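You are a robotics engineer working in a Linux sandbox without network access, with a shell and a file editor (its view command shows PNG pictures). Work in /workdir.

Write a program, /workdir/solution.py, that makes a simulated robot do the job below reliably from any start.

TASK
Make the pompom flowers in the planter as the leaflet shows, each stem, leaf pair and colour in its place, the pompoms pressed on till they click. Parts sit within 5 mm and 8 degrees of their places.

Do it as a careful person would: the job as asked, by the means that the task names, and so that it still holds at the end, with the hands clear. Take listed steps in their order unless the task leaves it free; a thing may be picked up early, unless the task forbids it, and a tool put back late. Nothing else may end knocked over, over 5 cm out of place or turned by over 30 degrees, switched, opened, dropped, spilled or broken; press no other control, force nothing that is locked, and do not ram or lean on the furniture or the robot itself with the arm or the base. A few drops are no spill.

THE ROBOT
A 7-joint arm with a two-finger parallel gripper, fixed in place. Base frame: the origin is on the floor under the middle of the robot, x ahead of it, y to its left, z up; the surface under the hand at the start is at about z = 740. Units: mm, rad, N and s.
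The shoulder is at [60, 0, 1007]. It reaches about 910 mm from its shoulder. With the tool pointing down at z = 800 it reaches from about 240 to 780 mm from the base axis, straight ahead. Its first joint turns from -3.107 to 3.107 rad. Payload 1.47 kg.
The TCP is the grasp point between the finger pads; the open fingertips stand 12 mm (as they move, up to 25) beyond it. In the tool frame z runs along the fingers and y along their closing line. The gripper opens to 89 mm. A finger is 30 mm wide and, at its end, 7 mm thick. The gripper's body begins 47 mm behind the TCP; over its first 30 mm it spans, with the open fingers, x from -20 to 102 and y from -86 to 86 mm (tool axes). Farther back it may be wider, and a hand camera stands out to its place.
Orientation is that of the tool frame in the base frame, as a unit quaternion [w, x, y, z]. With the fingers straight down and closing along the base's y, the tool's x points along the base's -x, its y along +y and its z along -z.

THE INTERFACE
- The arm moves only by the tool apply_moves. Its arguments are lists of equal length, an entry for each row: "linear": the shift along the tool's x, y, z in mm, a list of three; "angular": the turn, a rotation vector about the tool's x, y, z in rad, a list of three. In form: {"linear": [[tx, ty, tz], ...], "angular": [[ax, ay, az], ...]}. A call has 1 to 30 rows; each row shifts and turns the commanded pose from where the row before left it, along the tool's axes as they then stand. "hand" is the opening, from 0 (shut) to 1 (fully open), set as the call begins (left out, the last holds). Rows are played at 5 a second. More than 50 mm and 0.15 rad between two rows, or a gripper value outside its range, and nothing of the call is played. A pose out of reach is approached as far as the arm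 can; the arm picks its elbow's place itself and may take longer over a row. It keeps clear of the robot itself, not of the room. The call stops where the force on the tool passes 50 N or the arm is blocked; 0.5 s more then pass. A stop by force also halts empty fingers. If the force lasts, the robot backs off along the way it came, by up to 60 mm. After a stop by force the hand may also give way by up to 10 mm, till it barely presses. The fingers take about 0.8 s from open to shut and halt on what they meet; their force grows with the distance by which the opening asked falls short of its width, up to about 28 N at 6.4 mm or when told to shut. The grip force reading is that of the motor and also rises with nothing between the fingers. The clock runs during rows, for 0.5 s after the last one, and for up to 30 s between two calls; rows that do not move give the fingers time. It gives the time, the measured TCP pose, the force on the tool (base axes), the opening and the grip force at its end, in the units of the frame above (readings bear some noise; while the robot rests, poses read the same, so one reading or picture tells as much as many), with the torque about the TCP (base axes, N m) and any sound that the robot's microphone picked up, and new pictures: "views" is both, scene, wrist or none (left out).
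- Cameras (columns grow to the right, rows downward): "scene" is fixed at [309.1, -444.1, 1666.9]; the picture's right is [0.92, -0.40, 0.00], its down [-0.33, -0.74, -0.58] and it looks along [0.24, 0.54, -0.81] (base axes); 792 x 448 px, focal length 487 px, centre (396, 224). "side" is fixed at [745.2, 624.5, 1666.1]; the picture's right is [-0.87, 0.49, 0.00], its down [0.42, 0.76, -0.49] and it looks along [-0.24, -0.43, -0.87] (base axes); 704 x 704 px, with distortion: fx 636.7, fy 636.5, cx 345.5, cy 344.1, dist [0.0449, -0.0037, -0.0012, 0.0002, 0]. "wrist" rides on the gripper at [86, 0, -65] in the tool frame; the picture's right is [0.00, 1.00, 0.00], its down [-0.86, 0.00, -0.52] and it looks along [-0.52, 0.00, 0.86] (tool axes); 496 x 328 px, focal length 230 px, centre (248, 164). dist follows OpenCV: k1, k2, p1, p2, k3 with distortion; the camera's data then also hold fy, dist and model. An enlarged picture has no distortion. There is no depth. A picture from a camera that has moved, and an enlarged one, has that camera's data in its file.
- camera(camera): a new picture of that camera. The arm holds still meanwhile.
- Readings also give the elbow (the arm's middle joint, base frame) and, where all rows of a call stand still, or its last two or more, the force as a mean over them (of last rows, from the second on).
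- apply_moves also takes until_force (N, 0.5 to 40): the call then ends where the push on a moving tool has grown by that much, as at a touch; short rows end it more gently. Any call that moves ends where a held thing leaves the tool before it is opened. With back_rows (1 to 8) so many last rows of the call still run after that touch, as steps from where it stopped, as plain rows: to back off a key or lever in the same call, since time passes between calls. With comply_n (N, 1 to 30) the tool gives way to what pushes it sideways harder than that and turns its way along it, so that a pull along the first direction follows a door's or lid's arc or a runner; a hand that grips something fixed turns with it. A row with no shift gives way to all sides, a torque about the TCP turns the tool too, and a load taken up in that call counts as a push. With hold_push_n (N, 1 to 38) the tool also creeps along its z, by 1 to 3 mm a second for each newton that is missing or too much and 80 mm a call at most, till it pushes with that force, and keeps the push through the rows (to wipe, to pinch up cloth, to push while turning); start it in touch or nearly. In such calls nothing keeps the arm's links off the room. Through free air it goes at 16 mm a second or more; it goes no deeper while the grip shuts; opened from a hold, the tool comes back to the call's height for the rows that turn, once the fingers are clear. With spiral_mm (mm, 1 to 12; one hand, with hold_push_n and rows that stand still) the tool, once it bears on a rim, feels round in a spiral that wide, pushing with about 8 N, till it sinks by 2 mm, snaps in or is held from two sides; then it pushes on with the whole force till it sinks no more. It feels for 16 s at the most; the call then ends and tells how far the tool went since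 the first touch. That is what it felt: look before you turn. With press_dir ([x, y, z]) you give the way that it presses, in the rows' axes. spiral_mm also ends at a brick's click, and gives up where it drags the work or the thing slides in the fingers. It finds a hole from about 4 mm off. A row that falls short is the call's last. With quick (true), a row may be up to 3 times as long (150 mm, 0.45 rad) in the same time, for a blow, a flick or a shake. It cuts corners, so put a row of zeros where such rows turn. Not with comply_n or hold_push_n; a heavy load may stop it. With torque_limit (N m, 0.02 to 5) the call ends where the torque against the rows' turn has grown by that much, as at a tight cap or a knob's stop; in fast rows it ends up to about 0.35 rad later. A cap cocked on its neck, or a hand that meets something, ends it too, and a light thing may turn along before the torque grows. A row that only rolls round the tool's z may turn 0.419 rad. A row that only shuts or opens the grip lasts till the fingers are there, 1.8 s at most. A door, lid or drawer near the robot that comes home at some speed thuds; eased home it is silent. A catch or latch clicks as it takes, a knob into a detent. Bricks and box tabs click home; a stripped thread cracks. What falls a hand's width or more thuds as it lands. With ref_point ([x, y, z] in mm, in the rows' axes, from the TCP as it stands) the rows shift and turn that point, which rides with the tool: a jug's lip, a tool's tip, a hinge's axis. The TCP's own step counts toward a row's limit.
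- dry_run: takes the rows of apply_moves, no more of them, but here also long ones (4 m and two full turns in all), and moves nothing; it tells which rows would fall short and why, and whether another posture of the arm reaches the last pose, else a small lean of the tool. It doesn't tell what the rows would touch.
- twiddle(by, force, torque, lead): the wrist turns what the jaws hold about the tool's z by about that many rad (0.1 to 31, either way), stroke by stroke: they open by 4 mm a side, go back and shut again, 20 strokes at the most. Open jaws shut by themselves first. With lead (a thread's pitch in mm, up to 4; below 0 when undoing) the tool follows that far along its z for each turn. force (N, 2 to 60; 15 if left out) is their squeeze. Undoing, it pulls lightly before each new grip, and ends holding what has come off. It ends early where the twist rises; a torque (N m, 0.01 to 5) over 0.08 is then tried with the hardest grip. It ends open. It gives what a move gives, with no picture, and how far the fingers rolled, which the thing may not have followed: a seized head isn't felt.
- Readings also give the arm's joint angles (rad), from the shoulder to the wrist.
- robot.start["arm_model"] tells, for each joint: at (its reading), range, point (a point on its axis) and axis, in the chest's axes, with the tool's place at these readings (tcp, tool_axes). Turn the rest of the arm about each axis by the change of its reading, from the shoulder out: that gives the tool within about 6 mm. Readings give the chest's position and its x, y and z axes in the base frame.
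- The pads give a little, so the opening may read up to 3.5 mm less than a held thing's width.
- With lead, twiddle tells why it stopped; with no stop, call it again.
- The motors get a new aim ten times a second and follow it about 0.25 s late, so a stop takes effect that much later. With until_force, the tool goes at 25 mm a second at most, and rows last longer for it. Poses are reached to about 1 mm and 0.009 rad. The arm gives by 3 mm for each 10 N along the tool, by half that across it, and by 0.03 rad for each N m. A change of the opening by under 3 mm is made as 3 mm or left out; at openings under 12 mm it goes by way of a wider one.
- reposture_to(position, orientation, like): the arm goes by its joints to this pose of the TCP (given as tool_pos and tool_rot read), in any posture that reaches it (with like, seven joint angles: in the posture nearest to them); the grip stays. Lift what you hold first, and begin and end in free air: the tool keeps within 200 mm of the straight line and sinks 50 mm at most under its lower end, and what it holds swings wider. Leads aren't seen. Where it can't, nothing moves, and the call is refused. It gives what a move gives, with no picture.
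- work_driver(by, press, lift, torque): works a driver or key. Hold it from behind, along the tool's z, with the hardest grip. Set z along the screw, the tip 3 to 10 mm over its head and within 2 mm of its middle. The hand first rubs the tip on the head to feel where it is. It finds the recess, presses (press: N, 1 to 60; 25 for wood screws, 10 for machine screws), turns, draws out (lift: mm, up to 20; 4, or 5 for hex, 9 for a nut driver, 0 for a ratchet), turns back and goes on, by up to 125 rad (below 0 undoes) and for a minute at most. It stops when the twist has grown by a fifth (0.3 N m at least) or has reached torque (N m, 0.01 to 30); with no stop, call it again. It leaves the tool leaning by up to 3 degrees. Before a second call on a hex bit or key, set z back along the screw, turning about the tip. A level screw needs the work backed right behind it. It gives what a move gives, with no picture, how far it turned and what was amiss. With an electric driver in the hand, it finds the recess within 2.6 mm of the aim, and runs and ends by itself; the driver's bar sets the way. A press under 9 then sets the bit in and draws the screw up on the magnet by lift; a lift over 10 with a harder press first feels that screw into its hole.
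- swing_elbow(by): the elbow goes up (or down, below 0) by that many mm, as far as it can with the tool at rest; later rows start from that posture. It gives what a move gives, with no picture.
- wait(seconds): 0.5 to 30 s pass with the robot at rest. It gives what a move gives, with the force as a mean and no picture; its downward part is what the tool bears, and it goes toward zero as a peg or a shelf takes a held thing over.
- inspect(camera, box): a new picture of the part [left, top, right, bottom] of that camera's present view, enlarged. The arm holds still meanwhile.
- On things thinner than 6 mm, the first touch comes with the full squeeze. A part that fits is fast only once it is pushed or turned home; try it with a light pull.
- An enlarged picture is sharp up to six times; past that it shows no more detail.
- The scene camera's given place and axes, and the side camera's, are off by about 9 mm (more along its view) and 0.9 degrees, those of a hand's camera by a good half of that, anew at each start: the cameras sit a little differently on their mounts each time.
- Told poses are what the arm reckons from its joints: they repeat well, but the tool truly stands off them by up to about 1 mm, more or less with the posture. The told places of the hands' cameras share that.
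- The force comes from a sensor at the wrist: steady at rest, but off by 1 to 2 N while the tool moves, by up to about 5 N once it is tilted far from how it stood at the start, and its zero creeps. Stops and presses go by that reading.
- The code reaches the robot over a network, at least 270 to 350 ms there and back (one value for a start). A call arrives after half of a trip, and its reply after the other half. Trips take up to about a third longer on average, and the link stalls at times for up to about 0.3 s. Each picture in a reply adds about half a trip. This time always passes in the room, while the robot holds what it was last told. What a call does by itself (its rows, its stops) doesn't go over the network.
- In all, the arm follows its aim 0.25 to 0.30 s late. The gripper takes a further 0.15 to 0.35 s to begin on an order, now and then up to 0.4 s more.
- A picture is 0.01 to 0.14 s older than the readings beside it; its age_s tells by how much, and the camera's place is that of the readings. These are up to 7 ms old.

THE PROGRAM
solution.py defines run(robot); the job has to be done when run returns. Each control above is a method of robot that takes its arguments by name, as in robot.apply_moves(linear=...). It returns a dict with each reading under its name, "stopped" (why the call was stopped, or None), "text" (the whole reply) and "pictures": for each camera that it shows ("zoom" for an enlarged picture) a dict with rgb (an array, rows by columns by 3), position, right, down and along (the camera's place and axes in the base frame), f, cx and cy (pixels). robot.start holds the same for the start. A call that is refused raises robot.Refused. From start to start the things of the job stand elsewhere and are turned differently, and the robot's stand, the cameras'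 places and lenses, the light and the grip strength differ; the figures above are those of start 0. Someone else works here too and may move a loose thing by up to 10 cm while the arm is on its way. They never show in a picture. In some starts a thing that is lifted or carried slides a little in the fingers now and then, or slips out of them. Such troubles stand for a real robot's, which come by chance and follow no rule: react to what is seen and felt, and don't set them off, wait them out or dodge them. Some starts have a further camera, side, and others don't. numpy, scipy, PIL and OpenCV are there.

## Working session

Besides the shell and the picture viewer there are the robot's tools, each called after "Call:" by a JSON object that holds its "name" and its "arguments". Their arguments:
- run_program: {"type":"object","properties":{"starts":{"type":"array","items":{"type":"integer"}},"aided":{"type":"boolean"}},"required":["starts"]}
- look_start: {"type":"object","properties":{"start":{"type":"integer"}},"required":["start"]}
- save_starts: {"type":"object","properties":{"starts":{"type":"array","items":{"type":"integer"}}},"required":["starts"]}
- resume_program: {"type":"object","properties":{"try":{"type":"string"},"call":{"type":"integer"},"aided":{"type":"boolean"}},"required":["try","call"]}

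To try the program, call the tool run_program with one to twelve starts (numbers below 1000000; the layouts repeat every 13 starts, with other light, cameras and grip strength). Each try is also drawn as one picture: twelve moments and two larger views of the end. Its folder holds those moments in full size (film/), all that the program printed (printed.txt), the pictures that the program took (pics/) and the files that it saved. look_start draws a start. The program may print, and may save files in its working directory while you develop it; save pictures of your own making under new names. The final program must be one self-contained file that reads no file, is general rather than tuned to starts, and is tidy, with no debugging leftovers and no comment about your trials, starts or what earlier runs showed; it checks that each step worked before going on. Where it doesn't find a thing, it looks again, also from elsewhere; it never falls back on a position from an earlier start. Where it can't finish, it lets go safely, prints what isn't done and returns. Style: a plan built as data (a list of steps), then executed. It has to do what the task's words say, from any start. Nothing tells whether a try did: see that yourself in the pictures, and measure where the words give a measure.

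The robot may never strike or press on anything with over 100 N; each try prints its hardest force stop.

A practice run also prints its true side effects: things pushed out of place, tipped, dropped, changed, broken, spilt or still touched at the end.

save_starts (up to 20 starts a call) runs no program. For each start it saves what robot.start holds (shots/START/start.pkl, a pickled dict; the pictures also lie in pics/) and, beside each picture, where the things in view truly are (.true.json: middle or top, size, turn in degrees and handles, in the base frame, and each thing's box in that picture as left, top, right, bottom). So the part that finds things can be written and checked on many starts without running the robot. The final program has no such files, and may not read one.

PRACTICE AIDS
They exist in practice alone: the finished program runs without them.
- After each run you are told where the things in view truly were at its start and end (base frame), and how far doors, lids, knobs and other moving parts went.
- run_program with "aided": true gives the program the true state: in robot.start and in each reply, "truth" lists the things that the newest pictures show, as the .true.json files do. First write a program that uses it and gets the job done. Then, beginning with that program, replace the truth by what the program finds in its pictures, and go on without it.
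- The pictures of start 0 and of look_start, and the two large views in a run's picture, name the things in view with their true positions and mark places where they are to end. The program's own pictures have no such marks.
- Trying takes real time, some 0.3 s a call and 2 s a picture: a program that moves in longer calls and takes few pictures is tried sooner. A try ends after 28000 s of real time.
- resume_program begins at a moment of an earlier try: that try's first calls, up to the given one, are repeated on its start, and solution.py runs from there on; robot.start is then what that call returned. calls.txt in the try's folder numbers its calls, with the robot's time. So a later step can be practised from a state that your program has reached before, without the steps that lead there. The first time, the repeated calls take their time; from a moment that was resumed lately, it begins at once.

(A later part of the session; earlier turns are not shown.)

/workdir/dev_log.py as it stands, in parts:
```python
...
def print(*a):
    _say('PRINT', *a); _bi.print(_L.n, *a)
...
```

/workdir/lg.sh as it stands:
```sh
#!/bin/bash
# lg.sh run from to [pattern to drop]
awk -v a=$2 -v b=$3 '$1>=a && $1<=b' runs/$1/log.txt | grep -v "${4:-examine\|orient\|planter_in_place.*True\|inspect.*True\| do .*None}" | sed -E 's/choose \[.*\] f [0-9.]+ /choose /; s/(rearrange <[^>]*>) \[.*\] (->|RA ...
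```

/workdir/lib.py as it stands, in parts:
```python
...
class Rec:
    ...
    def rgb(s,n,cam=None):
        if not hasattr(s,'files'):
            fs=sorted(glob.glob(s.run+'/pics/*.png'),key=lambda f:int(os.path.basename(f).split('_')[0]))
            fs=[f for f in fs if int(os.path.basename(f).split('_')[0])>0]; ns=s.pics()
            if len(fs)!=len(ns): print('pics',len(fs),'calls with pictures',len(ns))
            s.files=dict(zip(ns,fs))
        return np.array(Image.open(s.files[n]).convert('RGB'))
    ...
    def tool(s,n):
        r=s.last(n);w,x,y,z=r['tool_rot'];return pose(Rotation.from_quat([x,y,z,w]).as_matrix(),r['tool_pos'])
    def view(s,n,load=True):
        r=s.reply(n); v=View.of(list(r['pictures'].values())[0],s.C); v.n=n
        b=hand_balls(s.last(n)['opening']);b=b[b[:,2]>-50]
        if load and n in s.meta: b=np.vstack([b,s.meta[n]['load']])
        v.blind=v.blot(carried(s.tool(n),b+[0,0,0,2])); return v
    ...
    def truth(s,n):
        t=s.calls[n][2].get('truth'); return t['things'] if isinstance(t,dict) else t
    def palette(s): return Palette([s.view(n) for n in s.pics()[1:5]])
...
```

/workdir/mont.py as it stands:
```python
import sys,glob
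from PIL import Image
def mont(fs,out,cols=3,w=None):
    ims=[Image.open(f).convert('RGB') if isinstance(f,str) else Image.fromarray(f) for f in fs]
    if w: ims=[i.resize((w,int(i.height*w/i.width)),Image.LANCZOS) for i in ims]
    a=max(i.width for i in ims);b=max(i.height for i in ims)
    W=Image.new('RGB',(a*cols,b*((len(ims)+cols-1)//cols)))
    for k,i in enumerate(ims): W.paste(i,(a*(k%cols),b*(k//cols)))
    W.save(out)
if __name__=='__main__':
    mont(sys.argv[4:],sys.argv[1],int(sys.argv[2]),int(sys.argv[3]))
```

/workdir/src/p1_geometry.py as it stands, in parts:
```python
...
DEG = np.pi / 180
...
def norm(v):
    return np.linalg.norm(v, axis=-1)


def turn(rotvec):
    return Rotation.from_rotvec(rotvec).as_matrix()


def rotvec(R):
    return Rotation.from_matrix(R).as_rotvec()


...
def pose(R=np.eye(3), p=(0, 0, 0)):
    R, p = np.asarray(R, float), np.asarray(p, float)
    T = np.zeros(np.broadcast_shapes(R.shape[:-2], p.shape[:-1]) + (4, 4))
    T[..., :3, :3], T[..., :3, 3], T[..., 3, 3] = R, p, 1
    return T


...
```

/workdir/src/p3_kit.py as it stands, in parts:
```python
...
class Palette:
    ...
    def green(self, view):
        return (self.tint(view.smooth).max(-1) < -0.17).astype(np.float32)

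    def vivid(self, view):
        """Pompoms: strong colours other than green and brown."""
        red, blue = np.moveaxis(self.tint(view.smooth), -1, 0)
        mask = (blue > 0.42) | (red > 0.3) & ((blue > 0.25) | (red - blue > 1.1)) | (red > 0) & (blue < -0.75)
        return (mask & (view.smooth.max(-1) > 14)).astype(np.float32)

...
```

Call:
{"name": "run_program", "arguments": {"starts": [0,3,5,7,10,12], "aided": true}}

```text
start 0: the program ran to its end; ended at 1593 s after 745 calls; force stops 0; side effects: none; picture: runs/018_start0/film.png
truly, at the start (base frame, mm): wooden planter middle [526.0, 86.0, 765.0], turned 122.0 degrees; medium stem middle [562.0, 318.0, 807.0], turned -94.0 degrees; leaf pair middle [743.0, 449.0, 756.0], turned 7.0 degrees; long stem middle [729.0, 307.0, 823.0], turned -94.0 degrees; leaf pair middle [692.0, 344.0, 756.0], turned -2.0 degrees; short stem middle [674.0, 310.0, 790.0], turned -94.0 degrees; long stem middle [506.0, 322.0, 823.0], turned -94.0 degrees; leaf pair middle [665.0, 450.0, 756.0], turned -125.0 degrees; medium stem middle [618.0, 314.0, 807.0], turned -94.0 degrees; leaf pair middle [532.0, 475.0, 756.0], turned 65.0 degrees; pompom head middle [628.0, -302.0, 766.0], turned -179.0 degrees; pompom head middle [493.0, -206.0, 766.0], turned -6.0 degrees; pompom head middle [570.0, -257.0, 766.0], turned 18.0 degrees; pompom head middle [663.0, -205.0, 766.0], turned 95.0 degrees; pompom head middle [707.0, -302.0, 766.0], turned -151.0 degrees; stem board middle [622.0, 374.0, 754.0], turned -94.0 degrees
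truly, at the end (base frame, mm): wooden planter middle [526.0, 86.0, 765.0], turned 122.0 degrees; medium stem middle [459.0, 191.0, 827.0], turned -123.0 degrees; leaf pair middle [559.0, 34.0, 847.0], turned -92.0 degrees; long stem middle [559.0, 34.0, 843.0], turned -125.0 degrees; leaf pair middle [493.0, 139.0, 847.0], turned -91.0 degrees; short stem middle [526.0, 86.0, 810.0], turned -111.0 degrees; long stem middle [493.0, 139.0, 843.0], turned -103.0 degrees; leaf pair middle [592.0, -18.0, 834.0], turned -22.0 degrees; medium stem middle [592.0, -19.0, 827.0], turned -123.0 degrees; leaf pair middle [459.0, 191.0, 834.0], turned -21.0 degrees; pompom head middle [459.0, 191.0, 895.0], turned -166.0 degrees; pompom head middle [493.0, 139.0, 928.0], turned 46.0 degrees; pompom head middle [526.0, 86.0, 862.0], turned 40.0 degrees; pompom head middle [559.0, 34.0, 928.0], turned 116.0 degrees; pompom head middle [592.0, -19.0, 895.0], turned -119.0 degrees; pompom board middle [575.0, -264.0, 750.0], turned -60.0 degrees
301 leaf pair at hole 5: the leaf pair isn't where it was
745 All five flowers are built.
turns 3 calls 745 pics 222 sim 1593 real 946 cpu 75

start 3: the program ran to its end; ended at 1155 s after 553 calls; force stops 0; side effects: flowers head0 is still touched; picture: runs/018_start3/film.png
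truly, at the start (base frame, mm): wooden planter middle [568.0, 73.0, 765.0], turned -12.0 degrees; medium stem middle [550.0, 351.0, 807.0], turned -90.0 degrees; leaf pair middle [738.0, 425.0, 756.0], turned -155.0 degrees; long stem middle [718.0, 352.0, 823.0], turned -90.0 degrees; leaf pair middle [574.0, 509.0, 756.0], turned -101.0 degrees; short stem middle [662.0, 352.0, 790.0], turned -90.0 degrees; long stem middle [494.0, 351.0, 823.0], turned -90.0 degrees; leaf pair middle [601.0, 425.0, 756.0], turned 86.0 degrees; medium stem middle [606.0, 351.0, 807.0], turned -90.0 degrees; leaf pair middle [506.0, 496.0, 756.0], turned 91.0 degrees; pompom head middle [604.0, -79.0, 766.0], turned -136.0 degrees; pompom head middle [495.0, -158.0, 766.0], turned 93.0 degrees; pompom head middle [590.0, -208.0, 766.0], turned 106.0 degrees; pompom head middle [693.0, -106.0, 766.0], turned 180.0 degrees; pompom head middle [728.0, -229.0, 766.0], turned -101.0 degrees
truly, at the end (base frame, mm): wooden planter middle [568.0, 73.0, 765.0], turned -12.0 degrees; medium stem middle [447.0, 99.0, 827.0], turned -102.0 degrees; leaf pair middle [507.0, 86.0, 847.0], turned 133.0 degrees; long stem middle [629.0, 60.0, 843.0], turned -104.0 degrees; leaf pair middle [628.0, 60.0, 847.0], turned 133.0 degrees; short stem middle [568.0, 73.0, 810.0], turned -121.0 degrees; long stem middle [507.0, 86.0, 843.0], turned -126.0 degrees; leaf pair middle [447.0, 99.0, 834.0], turned 22.0 degrees; medium stem middle [689.0, 47.0, 827.0], turned -120.0 degrees; leaf pair middle [689.0, 47.0, 834.0], turned 26.0 degrees; pompom head middle [547.0, 91.0, 1014.0], turned 178.0 degrees; pompom head middle [495.0, -158.0, 766.0], turned 93.0 degrees; pompom head middle [568.0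, 73.0, 862.0], turned 133.0 degrees; pompom head middle [693.0, -106.0, 766.0], turned 180.0 degrees; pompom head middle [728.0, -229.0, 766.0], turned -101.0 degrees; pompom board middle [611.0, -169.0, 750.0], turned -92.0 degrees
545 yellow pompom at hole 1: the yellow pompom can't be lined up with its place
546 yellow pompom at hole 1: no clear way
547 yellow pompom at hole 1: no clear way
548 yellow pompom at hole 1: no clear way
549 yellow pompom at hole 1: no clear way
550 yellow pompom at hole 1: no clear way
551 yellow pompom at hole 1: no clear way
552 yellow pompom at hole 1: no clear way
553 The hand isn't free: no clear way
553 Not done: yellow pompom at hole 1, orange pompom at hole 5, pink pompom at hole 2, red pompom at hole 4
turns 1 calls 553 pics 176 sim 1154 real 713 cpu 49

start 5: the program ran to its end; ended at 5337 s after 2318 calls; force stops 0; side effects: none; picture: runs/018_start5/film.png
truly, at the start (base frame, mm): wooden planter middle [538.0, -8.0, 765.0], turned -167.0 degrees; medium stem middle [572.0, 314.0, 807.0], turned -89.0 degrees; leaf pair middle [621.0, 489.0, 751.0], turned 105.0 degrees; long stem middle [740.0, 317.0, 823.0], turned -89.0 degrees; leaf pair middle [610.0, 401.0, 756.0], turned 45.0 degrees; short stem middle [684.0, 316.0, 790.0], turned -89.0 degrees; long stem middle [516.0, 312.0, 823.0], turned -89.0 degrees; leaf pair middle [589.0, 240.0, 749.0], turned 18.0 degrees; medium stem middle [628.0, 315.0, 807.0], turned -89.0 degrees; leaf pair middle [523.0, 453.0, 756.0], turned -92.0 degrees; pompom head middle [618.0, -307.0, 766.0], turned -147.0 degrees; pompom head middle [543.0, -194.0, 766.0], turned 8.0 degrees; pompom head middle [749.0, -167.0, 766.0], turned -95.0 degrees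; pompom head middle [626.0, -205.0, 766.0], turned -127.0 degrees; pompom head middle [734.0, -268.0, 766.0], turned 37.0 degrees; pompom board middle [605.0, -224.0, 750.0], turned -90.0 degrees
truly, at the end (base frame, mm): wooden planter middle [538.0, -8.0, 765.0], turned -167.0 degrees; medium stem middle [658.0, 20.0, 827.0], turned -117.0 degrees; leaf pair middle [598.0, 6.0, 847.0], turned -25.0 degrees; long stem middle [477.0, -23.0, 843.0], turned 102.0 degrees; leaf pair middle [658.0, 20.0, 834.0], turned -129.0 degrees; short stem middle [342.0, 383.0, 745.0], turned 151.0 degrees; long stem middle [598.0, 6.0, 843.0], turned -127.0 degrees; leaf pair middle [530.0, 150.0, 749.0], turned 30.0 degrees; medium stem middle [417.0, -37.0, 827.0], turned -115.0 degrees; leaf pair middle [417.0, -37.0, 834.0], turned 48.0 degrees; pompom head middle [618.0, -307.0, 766.0], turned -147.0 degrees; pompom head middle [543.0, -194.0, 766.0], turned 8.0 degrees; pompom head middle [749.0, -167.0, 766.0], turned -95.0 degrees; pompom head middle [626.0, -205.0, 766.0], turned -127.0 degrees; pompom head middle [734.0, -268.0, 766.0], turned 37.0 degrees; stem board middle [627.0, 374.0, 754.0], turned -89.0 degrees
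402 leaf pair at hole 5: the leaf pair can't be stood up
598 leaf pair at hole 2: the leaf pair can't be stood up
803 leaf pair at hole 5: the leaf pair can't be stood up
1044 medium stem at hole 5: no medium stem is found
1236 leaf pair at hole 4: the leaf pair can't be stood up
1436 leaf pair at hole 2: the leaf pair can't be stood up
1567 short stem at hole 3: the short stem can't be taken where it lies
1805 short stem at hole 3: the short stem can't be taken where it lies
1863 short stem at hole 3: the short stem can't be taken where it lies
1929 short stem at hole 3: the short stem can't be taken where it lies
2009 short stem at hole 3: no clear way
2066 short stem at hole 3: the short stem can't be taken where it lies
2139 short stem at hole 3: the short stem can't be taken where it lies
2315 short stem at hole 3: the short stem can't be taken where it lies
2318 Not done: short stem at hole 3, medium stem at hole 1, medium stem at hole 5, long stem at hole 2, long stem at hole 4, leaf pair at hole 1, leaf pair at hole 5, leaf pair at hole 2, leaf pair at hole 4, blue pompom at hole 3, yellow pompom at hole 1, orange pompom at hole 5, pink pompom at hole 2, red pompom at hole 4
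turns 0 calls 2318 pics 853 sim 5337 real 2809 cpu 278

start 7: the program ran to its end; ended at 2191 s after 933 calls; force stops 0; side effects: none; picture: runs/018_start7/film.png
truly, at the start (base frame, mm): wooden planter middle [497.0, 33.0, 765.0], turned 173.0 degrees; medium stem middle [556.0, 306.0, 807.0], turned -80.0 degrees; leaf pair middle [543.0, 359.0, 756.0], turned -10.0 degrees; long stem middle [721.0, 337.0, 823.0], turned -80.0 degrees; leaf pair middle [612.0, 442.0, 756.0], turned -126.0 degrees; short stem middle [666.0, 327.0, 790.0], turned -80.0 degrees; long stem middle [501.0, 296.0, 823.0], turned -80.0 degrees; leaf pair middle [499.0, 451.0, 756.0], turned -89.0 degrees; medium stem middle [611.0, 317.0, 807.0], turned -80.0 degrees; leaf pair middle [673.0, 271.0, 750.0], turned 35.0 degrees; pompom head middle [749.0, -201.0, 766.0], turned 98.0 degrees; pompom head middle [488.0, -299.0, 766.0], turned 143.0 degrees; pompom head middle [778.0, -55.0, 761.0], turned 108.0 degrees; pompom head middle [609.0, -246.0, 766.0], turned 148.0 degrees; pompom head middle [627.0, -449.0, 761.0], turned 145.0 degrees
truly, at the end (base frame, mm): wooden planter middle [497.0, 33.0, 765.0], turned 173.0 degrees; medium stem middle [556.0, 306.0, 807.0], turned -79.0 degrees; leaf pair middle [543.0, 359.0, 756.0], turned -10.0 degrees; long stem middle [721.0, 337.0, 823.0], turned -79.0 degrees; leaf pair middle [612.0, 442.0, 756.0], turned -126.0 degrees; short stem middle [333.0, -385.0, 745.0], turned -60.0 degrees; long stem middle [501.0, 296.0, 823.0], turned -79.0 degrees; leaf pair middle [500.0, 451.0, 756.0], turned -89.0 degrees; medium stem middle [611.0, 317.0, 807.0], turned -79.0 degrees; leaf pair middle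 [673.0, 271.0, 750.0], turned 35.0 degrees; pompom head middle [749.0, -201.0, 766.0], turned 98.0 degrees; pompom head middle [488.0, -299.0, 766.0], turned 143.0 degrees; pompom head middle [778.0, -55.0, 761.0], turned 108.0 degrees; pompom head middle [609.0, -246.0, 766.0], turned 148.0 degrees; pompom head middle [627.0, -449.0, 761.0], turned 145.0 degrees; pompom board middle [616.0, -240.0, 750.0], turned -90.0 degrees
146 short stem at hole 3: the short stem doesn't go on
216 short stem at hole 3: the short stem can't be taken where it lies
363 short stem at hole 3: the short stem can't be taken where it lies
574 short stem at hole 3: no short stem is found
745 short stem at hole 3: the short stem can't be taken where it lies
808 short stem at hole 3: the short stem can't be taken where it lies
873 short stem at hole 3: the short stem can't be taken where it lies
930 short stem at hole 3: the short stem can't be taken where it lies
933 Not done: short stem at hole 3, medium stem at hole 1, medium stem at hole 5, long stem at hole 2, long stem at hole 4, leaf pair at hole 1, leaf pair at hole 5, leaf pair at hole 2, leaf pair at hole 4, blue pompom at hole 3, yellow pompom at hole 1, orange pompom at hole 5, pink pompom at hole 2, red pompom at hole 4
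turns 0 calls 933 pics 419 sim 2191 real 1089 cpu 160

start 10: the program ran to its end; ended at 4008 s after 1733 calls; force stops 0; side effects: none; picture: runs/018_start10/film.png
truly, at the start (base frame, mm): wooden planter middle [567.0, 20.0, 765.0], turned -145.0 degrees; medium stem middle [564.0, 221.0, 807.0], turned -82.0 degrees; leaf pair middle [635.0, 294.0, 756.0], turned 17.0 degrees; long stem middle [730.0, 246.0, 823.0], turned -82.0 degrees; leaf pair middle [622.0, 360.0, 756.0], turned -148.0 degrees; short stem middle [675.0, 238.0, 790.0], turned -82.0 degrees; long stem middle [509.0, 213.0, 823.0], turned -82.0 degrees; leaf pair middle [556.0, 279.0, 756.0], turned 143.0 degrees; medium stem middle [619.0, 230.0, 807.0], turned -82.0 degrees; leaf pair middle [747.0, 326.0, 756.0], turned -27.0 degrees; pompom head middle [687.0, -280.0, 766.0], turned 37.0 degrees; pompom head middle [540.0, -275.0, 766.0], turned 103.0 degrees; pompom head middle [462.0, -356.0, 766.0], turned 30.0 degrees; pompom head middle [559.0, -89.0, 761.0], turned -16.0 degrees; pompom head middle [589.0, -367.0, 766.0], turned -165.0 degrees; pompom board middle [604.0, -296.0, 750.0], turned -93.0 degrees
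truly, at the end (base frame, mm): wooden planter middle [567.0, 20.0, 765.0], turned -145.0 degrees; medium stem middle [669.0, 90.0, 827.0], turned -100.0 degrees; leaf pair middle [465.0, -50.0, 834.0], turned 65.0 degrees; long stem middle [516.0, -15.0, 843.0], turned -107.0 degrees; leaf pair middle [618.0, 55.0, 848.0], turned 179.0 degrees; short stem middle [567.0, 20.0, 810.0], turned -130.0 degrees; long stem middle [618.0, 55.0, 843.0], turned -110.0 degrees; leaf pair middle [669.0, 90.0, 834.0], turned -111.0 degrees; medium stem middle [465.0, -50.0, 827.0], turned -105.0 degrees; leaf pair middle [516.0, -15.0, 848.0], turned 179.0 degrees; pompom head middle [669.0, 91.0, 895.0], turned 72.0 degrees; pompom head middle [540.0, -275.0, 766.0], turned 103.0 degrees; pompom head middle [567.0, 20.0, 862.0], turned 84.0 degrees; pompom head middle [559.0, -89.0, 761.0], turned -16.0 degrees; pompom head middle [589.0, -168.0, 761.0], turned -169.0 degrees
560 orange pompom at hole 5: stopped on the way: stopped in row 19: the held thing left the tool; the commanded pose is now the measured one
899 short stem at hole 3: no short stem is found
1133 short stem at hole 3: no short stem is found
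1427 short stem at hole 3: no short stem is found
1709 medium stem at hole 1: no clear way
1712 medium stem at hole 1: no clear way
1715 medium stem at hole 1: no clear way
1718 medium stem at hole 1: no clear way
1721 medium stem at hole 1: no clear way
1724 medium stem at hole 1: no clear way
1727 medium stem at hole 1: no clear way
1730 medium stem at hole 1: no clear way
1733 Not done: medium stem at hole 1, medium stem at hole 5, long stem at hole 2, long stem at hole 4, leaf pair at hole 1, leaf pair at hole 5, leaf pair at hole 2, leaf pair at hole 4, blue pompom at hole 3, yellow pompom at hole 1, orange pompom at hole 5, pink pompom at hole 2, red pompom at hole 4
turns 0 calls 1733 pics 729 sim 4008 real 2101 cpu 295

start 12: the program ran to its end; ended at 1283 s after 599 calls; force stops 0; side effects: flowers head0 is still touched; picture: runs/018_start12/film.png
truly, at the start (base frame, mm): wooden planter middle [582.0, 31.0, 765.0], turned 154.0 degrees; medium stem middle [549.0, 202.0, 807.0], turned -89.0 degrees; leaf pair middle [519.0, 272.0, 756.0], turned -107.0 degrees; long stem middle [717.0, 204.0, 823.0], turned -89.0 degrees; leaf pair middle [671.0, 333.0, 756.0], turned 103.0 degrees; short stem middle [661.0, 204.0, 790.0], turned -89.0 degrees; long stem middle [493.0, 202.0, 823.0], turned -89.0 degrees; leaf pair middle [678.0, 273.0, 756.0], turned 174.0 degrees; medium stem middle [605.0, 203.0, 807.0], turned -89.0 degrees; leaf pair middle [493.0, 366.0, 756.0], turned -172.0 degrees; pompom head middle [626.0, -433.0, 766.0], turned 12.0 degrees; pompom head middle [492.0, -246.0, 766.0], turned 153.0 degrees; pompom head middle [686.0, -319.0, 766.0], turned -83.0 degrees; pompom head middle [749.0, -319.0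, 766.0], turned -89.0 degrees; pompom head middle [561.0, -546.0, 761.0], turned -156.0 degrees; stem board middle [605.0, 263.0, 754.0], turned -89.0 degrees
truly, at the end (base frame, mm): wooden planter middle [582.0, 31.0, 765.0], turned 154.0 degrees; medium stem middle [470.0, 84.0, 827.0], turned -92.0 degrees; leaf pair middle [470.0, 85.0, 834.0], turned -171.0 degrees; long stem middle [638.0, 4.0, 843.0], turned -95.0 degrees; leaf pair middle [638.0, 4.0, 847.0], turned -61.0 degrees; short stem middle [581.0, 31.0, 810.0], turned -94.0 degrees; long stem middle [526.0, 57.0, 843.0], turned -117.0 degrees; leaf pair middle [526.0, 57.0, 847.0], turned 119.0 degrees; medium stem middle [693.0, -23.0, 827.0], turned -112.0 degrees; leaf pair middle [693.0, -24.0, 834.0], turned -169.0 degrees; pompom head middle [523.0, -106.0, 998.0], turned 74.0 degrees; pompom head middle [492.0, -246.0, 766.0], turned 153.0 degrees; pompom head middle [581.0, 31.0, 862.0], turned -40.0 degrees; pompom head middle [749.0, -319.0, 766.0], turned -89.0 degrees; pompom head middle [561.0, -546.0, 761.0], turned -156.0 degrees; pompom board middle [616.0, -340.0, 750.0], turned -90.0 degrees
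490 yellow pompom at hole 1: the yellow pompom can't be lined up with its place
592 yellow pompom at hole 1: the yellow pompom can't be lined up with its place
593 yellow pompom at hole 1: no clear way
594 yellow pompom at hole 1: no clear way
595 yellow pompom at hole 1: no clear way
596 yellow pompom at hole 1: no clear way
597 yellow pompom at hole 1: no clear way
598 yellow pompom at hole 1: no clear way
599 The hand isn't free: no clear way
599 Not done: yellow pompom at hole 1, orange pompom at hole 5, pink pompom at hole 2, red pompom at hole 4
turns 1 calls 599 pics 203 sim 1283 real 788 cpu 59
```

```bash
cd /workdir && cat > t21.py <<'E'
exec(open('lib.py').read())
import re
ims=[]
for run in sys.argv[1:]:
    m=re.search(r'LEAFLET V(\d+)',open(f'runs/{run}/log.txt').read())
    if m: ims.append(Rec(run).rgb(int(m[1])))
    else: print('none',run)
mont(ims,'v/a.png',4,400)
E
python t21.py 018_start{0,3,5,7,10,12}; W=200 ./lg.sh 018_start7 25 150 | head -50
```

```text
 25 60 LEAFLET V25
 29 71 check_row -> None (from 29)
 59 140 survey -> None (from 5, cpu 11.9)
 59 140 == advance short stem@0 
 65 155 locate short stem -> <short stem [666.4 327. 790.6] tilt 0.1 err[0.4 0. 0.6] tilt 0> (from 59)
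 65 155 choose -> <grip w8 o25 cost 2.0 at [ 0. -0. 81.1] axis [ 0. -0. -100.]> (from 65)
 70 171 refit1 share 0.97 len 93 moved [ 0.5 0.6 -0. ] turned [-0. 0. 0.1] <short stem [666.9 327.6 790.6] tilt 0.1 err[0.9 0.6 0.6] tilt 0>
 76 182 take <short stem [666.4 327. 790.6] tilt 0.1 err[ 0.4 0. -50.4] tilt 0> <grip w8 o25 cost 2.0 at [ 0. -0. 81.1] axis [ 0. -0. -100.]> -> None (from 65)
 81 195 refit1 share 0.65 len 122 moved [-0.5 0.5 -0.2] turned [-0.1 0.9 0. ] <short stem [496.7 35.1 873.5] tilt 1.0 err[ 0.7 1.1 -0.5] tilt 0>
 81 195 aim short stem@0 V81 -> [[497.9 33.6 789.7] [0. 0. 1.]] (from 81)
 85 202 ! [499.2 32.2 869. ] F [-0.5, 0.4, -0.2] op 8.1 touch
 85 202 lower [497.9 33.6 789.7] [0. 0. 1.] 26.00 -> 1.47 (from 81)
 89 206 refit1 share 0.68 len 118 moved [-0.3 0.3 -0.2] turned [0. 0.5 0. ] <short stem [497.8 33.1 874.8] tilt 0.2 err[0.8 1.1 0.8] tilt 0>
 89 206 aim short stem@0 V89 -> [[497.9 33.4 789.7] [0. 0. 1.]] (from 89)
 93 213 ! [497.8 33.3 868.7] F [-0.4, 0.4, -0.2] op 8.1 touch
 93 213 lower [497.9 33.4 789.7] [0. 0. 1.] 26.00 -> 0.80 (from 89)
 97 218 refit1 share 0.64 len 116 moved [-0.1 0.6 -0.2] turned [-0.1 0.2 0. ] <short stem [497.6 33.5 874.1] tilt 0.5 err[1.6 0.5 1.1] tilt 1>
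 97 218 aim short stem@0 V97 -> [[498. 33.6 789.7] [0. 0. 1.]] (from 97)
 101 224 ! [498.7 32.9 868.9] F [-0.3, 0.6, -0.4] op 8.1 touch
 101 224 lower [499.6 33.6 789.7] [0. 0. 1.] 26.00 -> 0.32 (from 97)
 105 229 refit1 share 0.66 len 116 moved [-0.7 0.4 -0. ] turned [-0.2 1.3 0. ] <short stem [497.1 33.1 874.2] tilt 1.0 err[1.1 1.1 1.2] tilt 1>
 105 229 aim short stem@0 V105 -> [[497.8 33.6 789.7] [0. 0. 1.]] (from 105)
 109 236 ! [496.8 32.9 870.4] F [-0.5, 0.4, 0.0] op 8.1 touch
 109 236 lower [496.2 33.5 789.7] [0. 0. 1.] 26.00 -> -1.17 (from 105)
 113 240 refit1 share 0.72 len 122 moved [-1.6 0.2 -0. ] turned [-0.1 2.7 0. ] <short stem [496.8 33.7 873.1] tilt 1.7 err[ 0.8 0.7 -0.9] tilt 2>
 113 240 aim short stem@0 V113 -> [[498. 33.4 789.7] [0. 0. 1.]] (from 113)
 115 243 refit1 share 0.67 len 122 moved [-1.7 0.4 0.1] turned [-0.1 2.8 0. ] <short stem [498.4 33.7 874.2] tilt 0.1 err[ 0.4 0.7 -0.8] tilt 0>
 115 243 aim short stem@0 V115 -> [[497.6 33.4 789.7] [0. 0. 1.]] (from 115)
 119 250 ! [497.3 31.4 869.2] F [-0.4, 0.6, 0.0] op 8.1 touch
 119 250 lower [497.7 31.8 789.7] [0. 0. 1.] 26.00 -> 1.46 (from 115)
 123 254 refit1 share 0.54 len 118 moved [-0.6 0.4 -0.2] turned [-0.1 1.1 0. ] <short stem [498.8 32.5 875.7] tilt 1.7 err[1.8 0.5 0.7] tilt 1>
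 123 254 refit1 share 0.74 len 110 moved [-2.1 0.4 -2.8] turned [-0.1 5.1 0.1] <short stem [497.3 32.6 873. ] tilt 2.3 err[ 0.3 0.6 -2. ] tilt 1>
 123 254 aim short stem@0 V123 -> [[497.8 33.3 789.7] [0. 0. 1.]] (from 123)
 125 257 refit1 share 0.74 len 114 moved [ 0.1 0.1 -0.1] turned [ 0.1 -0.2 0. ] <short stem [497.5 33.8 874.1] tilt 0.5 err[ 0.5 0.8 -2.9] tilt 2>
 125 257 aim short stem@0 V125 -> [[497.9 33.4 789.7] [0. 0. 1.]] (from 125)
 129 264 ! [495.3 33.4 869.3] F [-0.5, 0.6, 0.1] op 8.1 touch
 129 264 lower [497.8 35. 789.7] [0. 0. 1.] 26.00 -> 3.45 (from 125)
 133 269 refit1 share 0.68 len 118 moved [ 0.4 -0.2 -0.4] turned [-0.1 -0.5 -0. ] <short stem [499. 32.8 876.9] tilt 0.5 err[ 1. 0.8 -0.1] tilt 1>
 133 269 aim short stem@0 V133 -> [[498. 33.4 789.7] [0. 0. 1.]] (from 133)
 137 276 ! [499.1 33.7 870.2] F [-0.8, 0.7, 0.5] op 8.1 touch
 137 276 lower [501.2 33.6 789.7] [0. 0. 1.] 26.00 -> -0.07 (from 133)
 141 280 refit1 share 0.64 len 112 moved [ 0. 0.1 -0.1] turned [-0.1 -0. -0. ] <short stem [498.3 34.3 873.8] tilt 0.5 err[ 0.3 0.3 -0.2] tilt 0>
 141 280 aim short stem@0 V141 -> [[497.9 33.5 789.7] [0. 0. 1.]] (from 141)
 145 287 ! [493.7 32.7 870.2] F [-0.2, 0.2, -0.1] op 8.1 touch
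 145 287 lower [494.7 33.3 789.7] [0. 0. 1.] 26.00 -> 0.21 (from 141)
 146 289 PRINT short stem at hole 3: the short stem doesn't go on
 150 312 ! [ 314.2 -396.3 787.6] F [-1.3, 0.8, 0.0] op 8.1 touch
```

View /workdir/v/a.png

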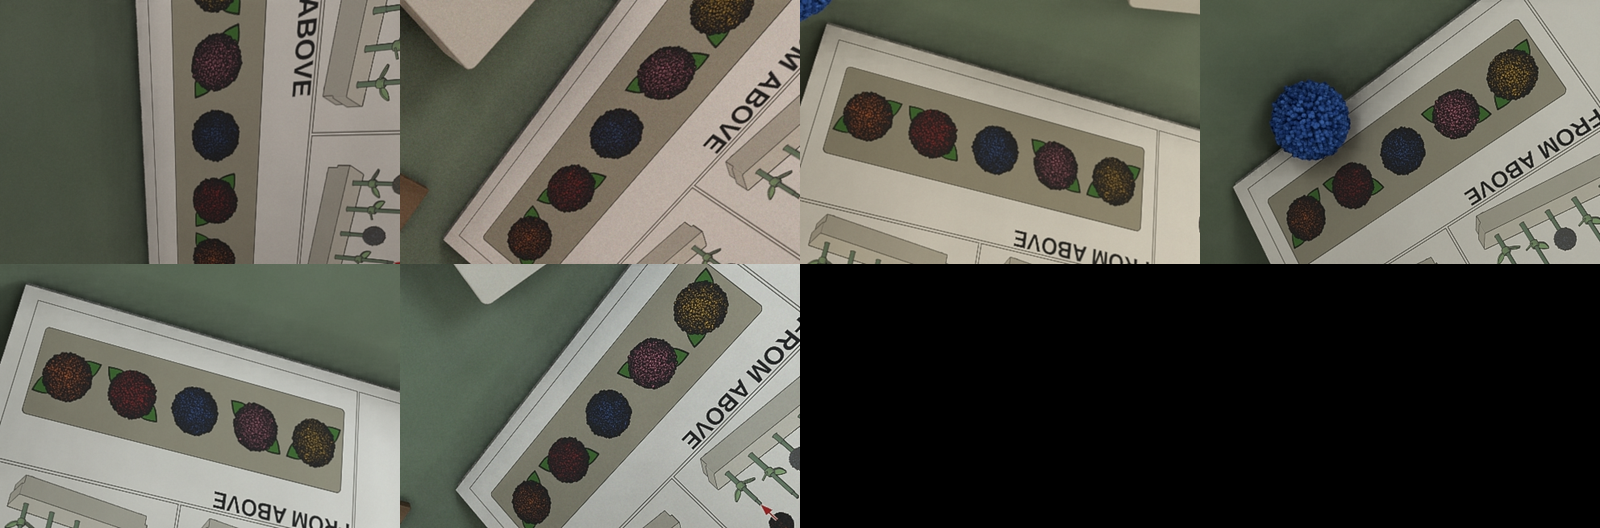

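```bash
cd /workdir && cat > t22.py <<'E'
exec(open('lib.py').read())
R=Rec(sys.argv[1]);pal=R.palette();ims=[]
for n in map(int,sys.argv[2:]):
    v=R.view(n); im=v.rgb.copy(); m=np.maximum(pal.green(v),pal.vivid(v)).astype(np.uint8)
    im=np.clip(im*1.5,0,255).astype(np.uint8)
    im[(cv2.dilate(m,np.ones((3,3)))-m)>0]=(255,0,0); b=(R.view(n,False).blind>.5).astype(np.uint8); im[(cv2.dilate(b,np.ones((3,3)))-b)>0]=(255,255,0)
    ims.append(im)
mont(ims,'v/a.png',2,800)
E
python t22.py 018_start7 81 89 && python - <<'E'
exec(open('/workdir/lib.py').read())
R=Rec('018_start7')
for n in range(76,94):
    r=R.calls[n][2]; print(n,R.calls[n][0],r.get('tool_pos'),r.get('wrist_force'),[(t['centre'],t['tilt']) for t in (R.truth(n) or []) if t['name']=='short stem' ], np.round(np.sum(R.calls[n][1].get('linear',[[0]]),0),1))
E
```

```text
76 apply_moves [666.8, 327.3, 877.4] [-0.7, 0.1, -0.5] [([666.0, 327.0, 841.0], 0)] [ -0.1  -0.1 -50. ]
77 apply_moves [496.0, 34.5, 1032.5] [-0.4, 0.3, -0.3] [([495.0, 34.0, 996.0], 1)] [-257.2  229.6 -154. ]
78 camera None None [([495.0, 35.0, 996.0], 1)] [0]
79 apply_moves [497.1, 33.0, 1032.8] [-0.6, 0.8, -0.2] [([497.0, 33.0, 997.0], 0)] [ 1.   1.5 -0. ]
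80 apply_moves [496.6, 34.2, 909.7] [-0.4, 0.2, -0.2] [([496.0, 34.0, 874.0], 0)] [ -0.1  -0.  122.5]
81 inspect None None [([496.0, 34.0, 874.0], 0)] [0]
82 apply_moves [499.3, 31.9, 878.1] [-0.5, 0.7, -0.1] [([498.0, 32.0, 842.0], 0)] [ 1.9  2.  31.2]
83 apply_moves [498.3, 32.4, 875.0] [-0.6, 0.4, -0.4] [([498.0, 33.0, 839.0], 0)] [-0.4 -0.4  2.6]
84 apply_moves [498.9, 32.1, 873.3] [-0.4, 0.4, -0.6] [([498.0, 32.0, 837.0], 0)] [ 0.1 -0.   2.5]
85 apply_moves [499.2, 32.2, 869.0] [-0.5, 0.4, -0.2] [([498.0, 32.0, 833.0], 1)] [-0.   0.2 28.8]
86 apply_moves [498.3, 32.2, 885.1] [-0.5, 0.5, -0.3] [([497.0, 32.0, 849.0], 1)] [ -0.   -0.1 -16.5]
87 apply_moves [499.0, 32.4, 911.1] [-0.5, 0.1, 0.0] [([498.0, 33.0, 875.0], 1)] [ -0.   -0.2 -25.4]
88 apply_moves [497.1, 32.7, 910.0] [-0.3, 0.4, -0.2] [([497.0, 32.0, 874.0], 0)] [-2.  -0.2  0.6]
89 inspect None None [([497.0, 32.0, 874.0], 0)] [0]
90 apply_moves [497.3, 32.8, 877.1] [-0.2, 0.4, -0.3] [([497.0, 33.0, 841.0], 0)] [ 0.  -0.5 32.5]
91 apply_moves [497.4, 32.9, 875.0] [-0.4, 0.2, -0.1] [([496.0, 33.0, 839.0], 0)] [-0.  -0.2  2.6]
92 apply_moves [496.7, 33.3, 871.3] [-0.6, 0.7, -0.2] [([496.0, 33.0, 835.0], 0)] [-0.1 -0.1  3.5]
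93 apply_moves [497.8, 33.3, 868.7] [-0.4, 0.4, -0.2] [([497.0, 33.0, 833.0], 0)] [-0.2 -0.1 27.8]
```

View /workdir/v/a.png

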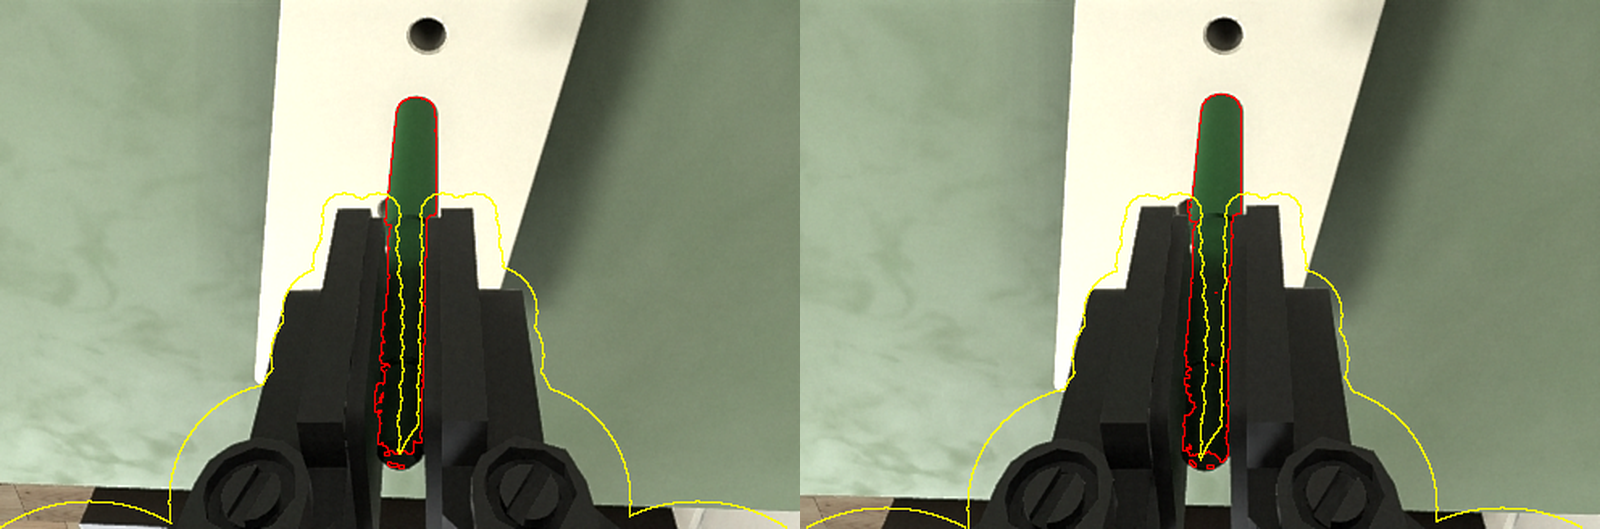

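```bash
cd /workdir && cat > t23.py <<'E'
exec(open('lib.py').read())
for run in sys.argv[1:]:
    R=Rec(run);res={};
    mv=[n for n,c in enumerate(R.calls) if c[0] in('apply_moves','start','swing_elbow','reposture_to')]
    rows=[]
    for a,b in zip(mv,mv[1:]):
        name,kw,r=R.calls[b]
        if name!='apply_moves' or r['stopped']: continue
        T=R.tool(a)
        for l,w in zip(kw['linear'],kw['angular']): T=T@pose(turn(w),l)
        M=R.tool(b); e=np.r_[M[:3,3]-T[:3,3],rotvec(M[:3,:3]@T[:3,:3].T)/DEG]
        L=norm(np.sum(kw['linear'],0)); res[b]=e
        if a in res: rows.append((L,len(kw['linear']),e,res[a],'until_force' in kw))
    for lo,hi in((0,.01),(1.5,4.5),(10,60),(60,2000)):
        S=[x for x in rows if lo<=x[0]<hi and norm(x[2][:3])<4 and norm(x[3][:3])<4]
        E=np.array([x[2] for x in S]);P=np.array([x[3] for x in S])
        print(run,(lo,hi),len(S),'mean',E.mean(0),'sd',E.std(0),'slope on prev',(E*P).sum(0)/(P*P).sum(0))
E
python t23.py 018_start7 018_start0 018_start10
```

```text
018_start7 (0, 0.01) 28 mean [ 0.01 -0.01 -0.01 -0.01  0.01 -0.02] sd [0.05 0.08 0.06 0.03 0.04 0.09] slope on prev [ 0.08 -0.14 -0.04 -0.06 -0.21 -0.28]
018_start7 (1.5, 4.5) 23 mean [ 0.01 -0.01  0.01 -0.01 -0.02 -0.03] sd [0.43 0.37 0.47 0.09 0.14 0.11] slope on prev [-0.51 -0.31 -0.23  0.1  -1.24  0.23]
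018_start7 (10, 60) 49 mean [-0.   -0.06  0.07  0.02 -0.03 -0.01] sd [0.47 0.39 0.41 0.14 0.15 0.12] slope on prev [-0.06 -0.49 -0.01 -0.33 -0.26 -0.16]
018_start7 (60, 2000) 383 mean [ 0.03 -0.   -0.06 -0.    0.    0.  ] sd [0.75 0.5  0.77 0.17 0.17 0.18] slope on prev [-0.01 -0.35 -0.1  -0.44 -0.43 -0.43]
018_start0 (0, 0.01) 118 mean [-0.01 -0.01 -0.09 -0.    0.    0.01] sd [0.15 0.2  0.44 0.04 0.06 0.07] slope on prev [-0.22 -0.19 -0.35 -0.02 -0.13 -0.06]
018_start0 (1.5, 4.5) 76 mean [-0.01 -0.03  0.11  0.   -0.02  0.02] sd [0.41 0.37 0.4  0.04 0.05 0.07] slope on prev [-0.37 -0.19 -0.42 -0.01 -0.07 -0.39]
018_start0 (10, 60) 104 mean [ 0.04  0.08  0.02  0.01 -0.   -0.01] sd [0.34 0.41 0.62 0.11 0.14 0.13] slope on prev [-0.06 -0.27 -0.38 -0.11 -0.29 -0.23]
018_start0 (60, 2000) 175 mean [-0.05 -0.01 -0.02 -0.01  0.01 -0.01] sd [0.68 0.5  0.68 0.17 0.17 0.22] slope on prev [-0.25 -0.43 -0.34 -0.43 -0.35 -0.6 ]
018_start10 (0, 0.01) 108 mean [-0.01  0.01 -0.08  0.01  0.01  0.01] sd [0.12 0.08 0.39 0.04 0.05 0.05] slope on prev [-0.07 -0.06 -0.38  0.03 -0.02 -0.2 ]
018_start10 (1.5, 4.5) 59 mean [-0.01 -0.02  0.06  0.    0.01 -0.01] sd [0.35 0.41 0.39 0.05 0.07 0.05] slope on prev [-0.21 -0.31 -0.2  -0.61 -0.78 -0.19]
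018_start10 (10, 60) 149 mean [ 0.12 -0.01  0.04 -0.   -0.01 -0.02] sd [0.41 0.43 0.6  0.14 0.15 0.15] slope on prev [-0.23 -0.36 -0.19 -0.23 -0.37 -0.32]
018_start10 (60, 2000) 613 mean [-0.05 -0.   -0.01  0.   -0.    0.  ] sd [0.64 0.48 0.69 0.18 0.18 0.19] slope on prev [-0.19 -0.35 -0.25 -0.52 -0.43 -0.5 ]
```

```bash
cd /workdir && cat > t24.py <<'E'
exec(open('lib.py').read())
R=Rec(sys.argv[1]);C=R.tool(0);rows=[];texts=set()
import re
for n,(name,kw,r) in enumerate(R.calls):
    if name in('camera','inspect','start'): continue
    M=R.tool(n)
    if name=='apply_moves':
        for l,w in zip(kw['linear'],kw['angular']): C=C@pose(turn(w),l)
    e=np.r_[M[:3,3]-C[:3,3],rotvec(M[:3,:3]@C[:3,:3].T)/DEG]
    if int(sys.argv[2])<=n<=int(sys.argv[3]): print(n,name[:5],len(kw.get('linear',[])),'%.0f'%norm(np.sum(kw.get('linear',[[0]]),0)),'UF' if 'until_force' in kw else '',e,(r['stopped'] or '')[-120:])
    if r['stopped'] or name!='apply_moves': C=M
    texts|={re.sub(r'-?[\d.]+','#',l)[:200] for l in r['text'].splitlines()}
print('\n'.join(sorted(texts)))
E
python t24.py 018_start7 1 125
```

```text
2 repos 0 0  [ 252.2  -184.4   -14.1    -0.25   -0.13  -89.84] 
3 apply 1 0  [ 0.7 -0.8 -0.2  0.   0.   0. ] 
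4 apply 1 0  [ 0.7 -0.7 -0.1  0.   0.   0. ] 
5 apply 1 0 UF [ 0.7 -0.7 -0.2  0.   0.   0. ] 
6 apply 29 26  [ 0.4  -1.    0.7   0.41 -0.24 -0.  ] 
8 apply 17 500  [-0.1  -1.01 -2.23  0.49 -0.16 -0.  ] 
10 apply 29 32  [-0.7  -1.1  -1.42  0.32 -0.16 -0.16] 
12 apply 17 500  [-0.38 -0.59  1.2   0.16 -0.16 -0.32] 
14 apply 27 259  [-0.02 -0.69 -0.02  0.32 -0.15 -0.02] 
16 apply 11 56  [ 0.27 -0.71 -0.23  0.37 -0.03  0.19] 
18 apply 12 90  [-0.27 -0.8   0.06  0.41  0.18  0.  ] 
20 apply 17 159  [ 0.05 -0.62  0.82  0.39 -0.23 -0.09] 
22 apply 17 110  [ 0.14 -0.92  0.44  0.32  0.01  0.1 ] 
24 apply 10 240  [ 0.15 -1.07  0.64  0.44 -0.19  0.13] 
26 apply 15 247  [ 0.17 -0.74 -0.9   0.27  0.12  0.01] 
28 apply 20 614  [ 0.18 -1.05  2.14  0.5  -0.02 -0.16] 
30 apply 9 96  [-0.18 -1.05  2.14  0.38 -0.09  0.06] 
32 apply 18 107  [-0.24 -1.57  1.57  0.54 -0.11 -0.01] 
34 apply 15 180  [-0.22 -2.02  0.49  0.4  -0.32  0.09] 
36 apply 6 71  [ 0.01 -2.21  1.39  0.13 -0.14 -0.02] 
38 apply 21 157  [ 0.15 -1.5   1.68  0.22 -0.02 -0.1 ] 
40 apply 15 131  [-0.25 -2.08  1.89  0.5  -0.22 -0.25] 
42 apply 6 119  [-0.08 -1.81  2.49  0.54 -0.09 -0.06] 
44 apply 15 129  [ 0.92 -2.09  1.92  0.21 -0.08 -0.01] 
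46 apply 18 158  [ 0.5  -2.66  1.65  0.33 -0.13  0.06] 
48 apply 6 94  [ 0.57 -2.07  1.46  0.48 -0.26  0.05] 
50 apply 15 162  [ 0.55 -2.02  2.08  0.21 -0.05  0.01] 
52 apply 17 131  [ 0.34 -1.8   2.9   0.54 -0.18 -0.14] 
54 apply 6 71  [ 0.2  -2.22  2.11  0.47 -0.13 -0.22] 
56 apply 20 164  [ 0.41 -1.89  1.83  0.42  0.09  0.12] 
58 apply 18 146  [-0.32 -2.01  2.13  0.44 -0.14  0.25] 
60 apply 8 164  [ 0.38 -0.68  1.15  0.38  0.16  0.17] 
62 apply 10 174  [-0.28 -0.71  2.68  0.34 -0.04  0.07] 
64 apply 29 63  [ 0.05 -1.34  2.16  0.34 -0.23 -0.02] 
66 apply 1 0  [ 0.05 -1.34  2.16  0.34 -0.23 -0.02] 
67 apply 1 0  [ 0.05 -1.34  2.16  0.34 -0.23 -0.02] 
68 apply 15 53  [ 0.64 -0.87  2.64  0.53 -0.23  0.09] 
69 apply 5 80 UF [ 0.69  0.06  2.14  0.57 -0.14  0.19] 
71 apply 9 43 UF [ 0.09 -0.21  2.51  0.57 -0.14  0.19] 
72 apply 1 3 UF [ 0.47  0.5   2.38  0.71 -0.23  0.19] 
73 apply 1 3 UF [ 0.03 -0.17  2.14  0.71 -0.23  0.19] 
74 apply 1 0  [-0.07 -0.17  1.94  0.57 -0.14  0.19] 
75 apply 1 0  [-0.07 -0.17  1.94  0.57 -0.14  0.19] 
76 apply 10 50 UF [ 0.2  -0.47  2.74  0.71 -0.23  0.19] 
77 apply 19 378  [-0.54 -1.54  0.32  0.51  0.08 -0.03] 
79 apply 2 2  [-0.56 -1.63  0.6   0.33 -0.29 -0.24] 
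80 apply 6 123 UF [-0.45  0.19  0.    0.6  -0.2   0.11] 
82 apply 7 31 UF [ 0.4  -0.12 -0.39  0.6  -0.2   0.11] 
83 apply 1 3 UF [-0.15  0.03 -0.86  0.6  -0.2   0.23] 
84 apply 1 3 UF [ 0.32 -0.32 -0.03  0.6  -0.31  0.11] 
85 apply 15 29 UF [ 0.78  0.09 24.49  0.6  -0.2   0.11] on the tool changed by as much as was asked; the commanded pose now lies on the row's line, as far along as the tool got
86 apply 6 16 UF [-0.9   0.   -0.37  0.    0.    0.  ] 
87 apply 1 25  [-0.2   0.2   0.25  0.   -0.11 -0.  ] 
88 apply 4 2 UF [-0.13  0.43 -0.23 -0.29  0.4  -0.2 ] 
90 apply 7 32 UF [-0.34 -0.04 -0.64 -0.29  0.4  -0.2 ] 
91 apply 1 3 UF [-0.25 -0.13 -0.14 -0.29  0.4  -0.2 ] 
92 apply 1 3 UF [-0.92  0.15 -0.35 -0.29  0.4  -0.2 ] 
93 apply 14 28 UF [-0.01  0.01 24.85 -0.29  0.4  -0.2 ] on the tool changed by as much as was asked; the commanded pose now lies on the row's line, as far along as the tool got
94 apply 6 16 UF [-0.6  0.1 -0.8  0.  -0.   0. ] 
95 apply 1 26  [-0.7   0.1  -0.31  0.01 -0.23  0.  ] 
96 apply 4 1 UF [-1.09  0.09 -0.81 -0.13 -0.37 -0.2 ] 
98 apply 7 32 UF [-0.56 -0.05  0.19 -0.13 -0.37 -0.2 ] 
99 apply 1 4 UF [-0.43 -0.2  -0.53 -0.13 -0.37 -0.2 ] 
100 apply 1 2 UF [-0.31 -0.39 -0.25 -0.13 -0.37 -0.2 ] 
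101 apply 15 28 UF [-0.02 -0.45 25.43 -0.13 -0.37 -0.08] on the tool changed by as much as was asked; the commanded pose now lies on the row's line, as far along as the tool got
102 apply 6 15 UF [-0.9   0.3   0.38  0.    0.    0.  ] 
103 apply 1 25  [-0.4   0.4   0.36  0.   -0.   -0.11] 
104 apply 4 1 UF [-0.62  0.23  0.24  0.2  -0.13  0.27] 
106 apply 7 32 UF [-0.42 -0.06  0.01  0.2  -0.13  0.27] 
107 apply 1 3 UF [-0.14 -0.39 -0.23  0.2  -0.13  0.27] 
108 apply 1 3 UF [-0.77  0.17  0.74  0.2  -0.13  0.27] 
109 apply 15 29 UF [-0.2   0.27 27.9   0.19 -0.02  0.27] on the tool changed by as much as was asked; the commanded pose now lies on the row's line, as far along as the tool got
110 apply 5 14 UF [ 0.    0.    0.07  0.   -0.11 -0.  ] 
111 apply 1 25  [-0.45 -0.8  -0.17  0.   -0.11 -0.  ] 
112 apply 4 1 UF [-0.51 -0.32  0.29  0.15  0.16 -0.18] 
114 apply 4 1 UF [ 0.17 -0.01 -0.06  0.01  0.13 -0.28] 
116 apply 7 32 UF [-0.08  0.79 -0.32  0.01  0.24 -0.28] 
117 apply 1 3 UF [-0.4  -0.04  0.62  0.02  0.13 -0.4 ] 
118 apply 1 4 UF [-0.14 -0.19  0.36  0.01  0.13 -0.28] 
119 apply 14 28 UF [ 0.    0.32 24.91  0.01  0.13 -0.28] on the tool changed by as much as was asked; the commanded pose now lies on the row's line, as far along as the tool got
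120 apply 6 16 UF [-0.1  -0.3  -0.16  0.   -0.    0.  ] 
121 apply 1 25  [ 0.3  -0.1  -0.31  0.   -0.   -0.11] 
122 apply 4 1 UF [ 0.27 -0.85  0.43 -0.13  0.02  0.27] 
124 apply 4 2 UF [-0.25 -0.63  0.31  0.08 -0.18  0.35] 
chest axes: [[#, #, #], [#, #, #], [#, #, #]]
chest position: [#, #, #]
elbow: [#, #, #]
gripper_force: #
joint angles: [#, #, #, #, #, #, #]
joints allow a turn about the tool's z of: [#, #]
mean force: [#, #, #]
opening: #
stopped in row #: the force on the tool changed by as much as was asked; the commanded pose now lies on the row's line, as far along as the tool got
t: #
tool_pos: [#, #, #]
tool_rot: [#, #, #, #]
wrist_force: [#, #, #]
wrist_torque: [#, #, #]
```

```bash
cd /workdir && cat > solution.py <<'E'
import numpy as np
def run(robot):
    def say(tag,r):
        t=r.get('truth'); t=t['things'] if isinstance(t,dict) else t or []
        print(tag,r['tool_pos'],r['wrist_force'],(r['stopped'] or '')[:60],[(x['centre'],x['tilt'],x['yaw']) for x in t if x['name'] in('short stem','wooden planter')],[l[:250] for l in r['text'].splitlines() if 'spiral' in l or 'felt' in l or 'touch' in l])
    z0=robot.start['tool_pos'][2]
    r=robot.apply_moves(linear=[[0,0,1.5]]*8,angular=[[0,0,0]]*8,until_force=9); say('push9',r)
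    if z0-r['tool_pos'][2]<4:
        r=robot.apply_moves(linear=[[0,0,0]]*3,angular=[[0,0,0]]*3,hold_push_n=6,spiral_mm=4); say('spiral',r); print(r['t'])
E
echo
```

```text
(no output)
```

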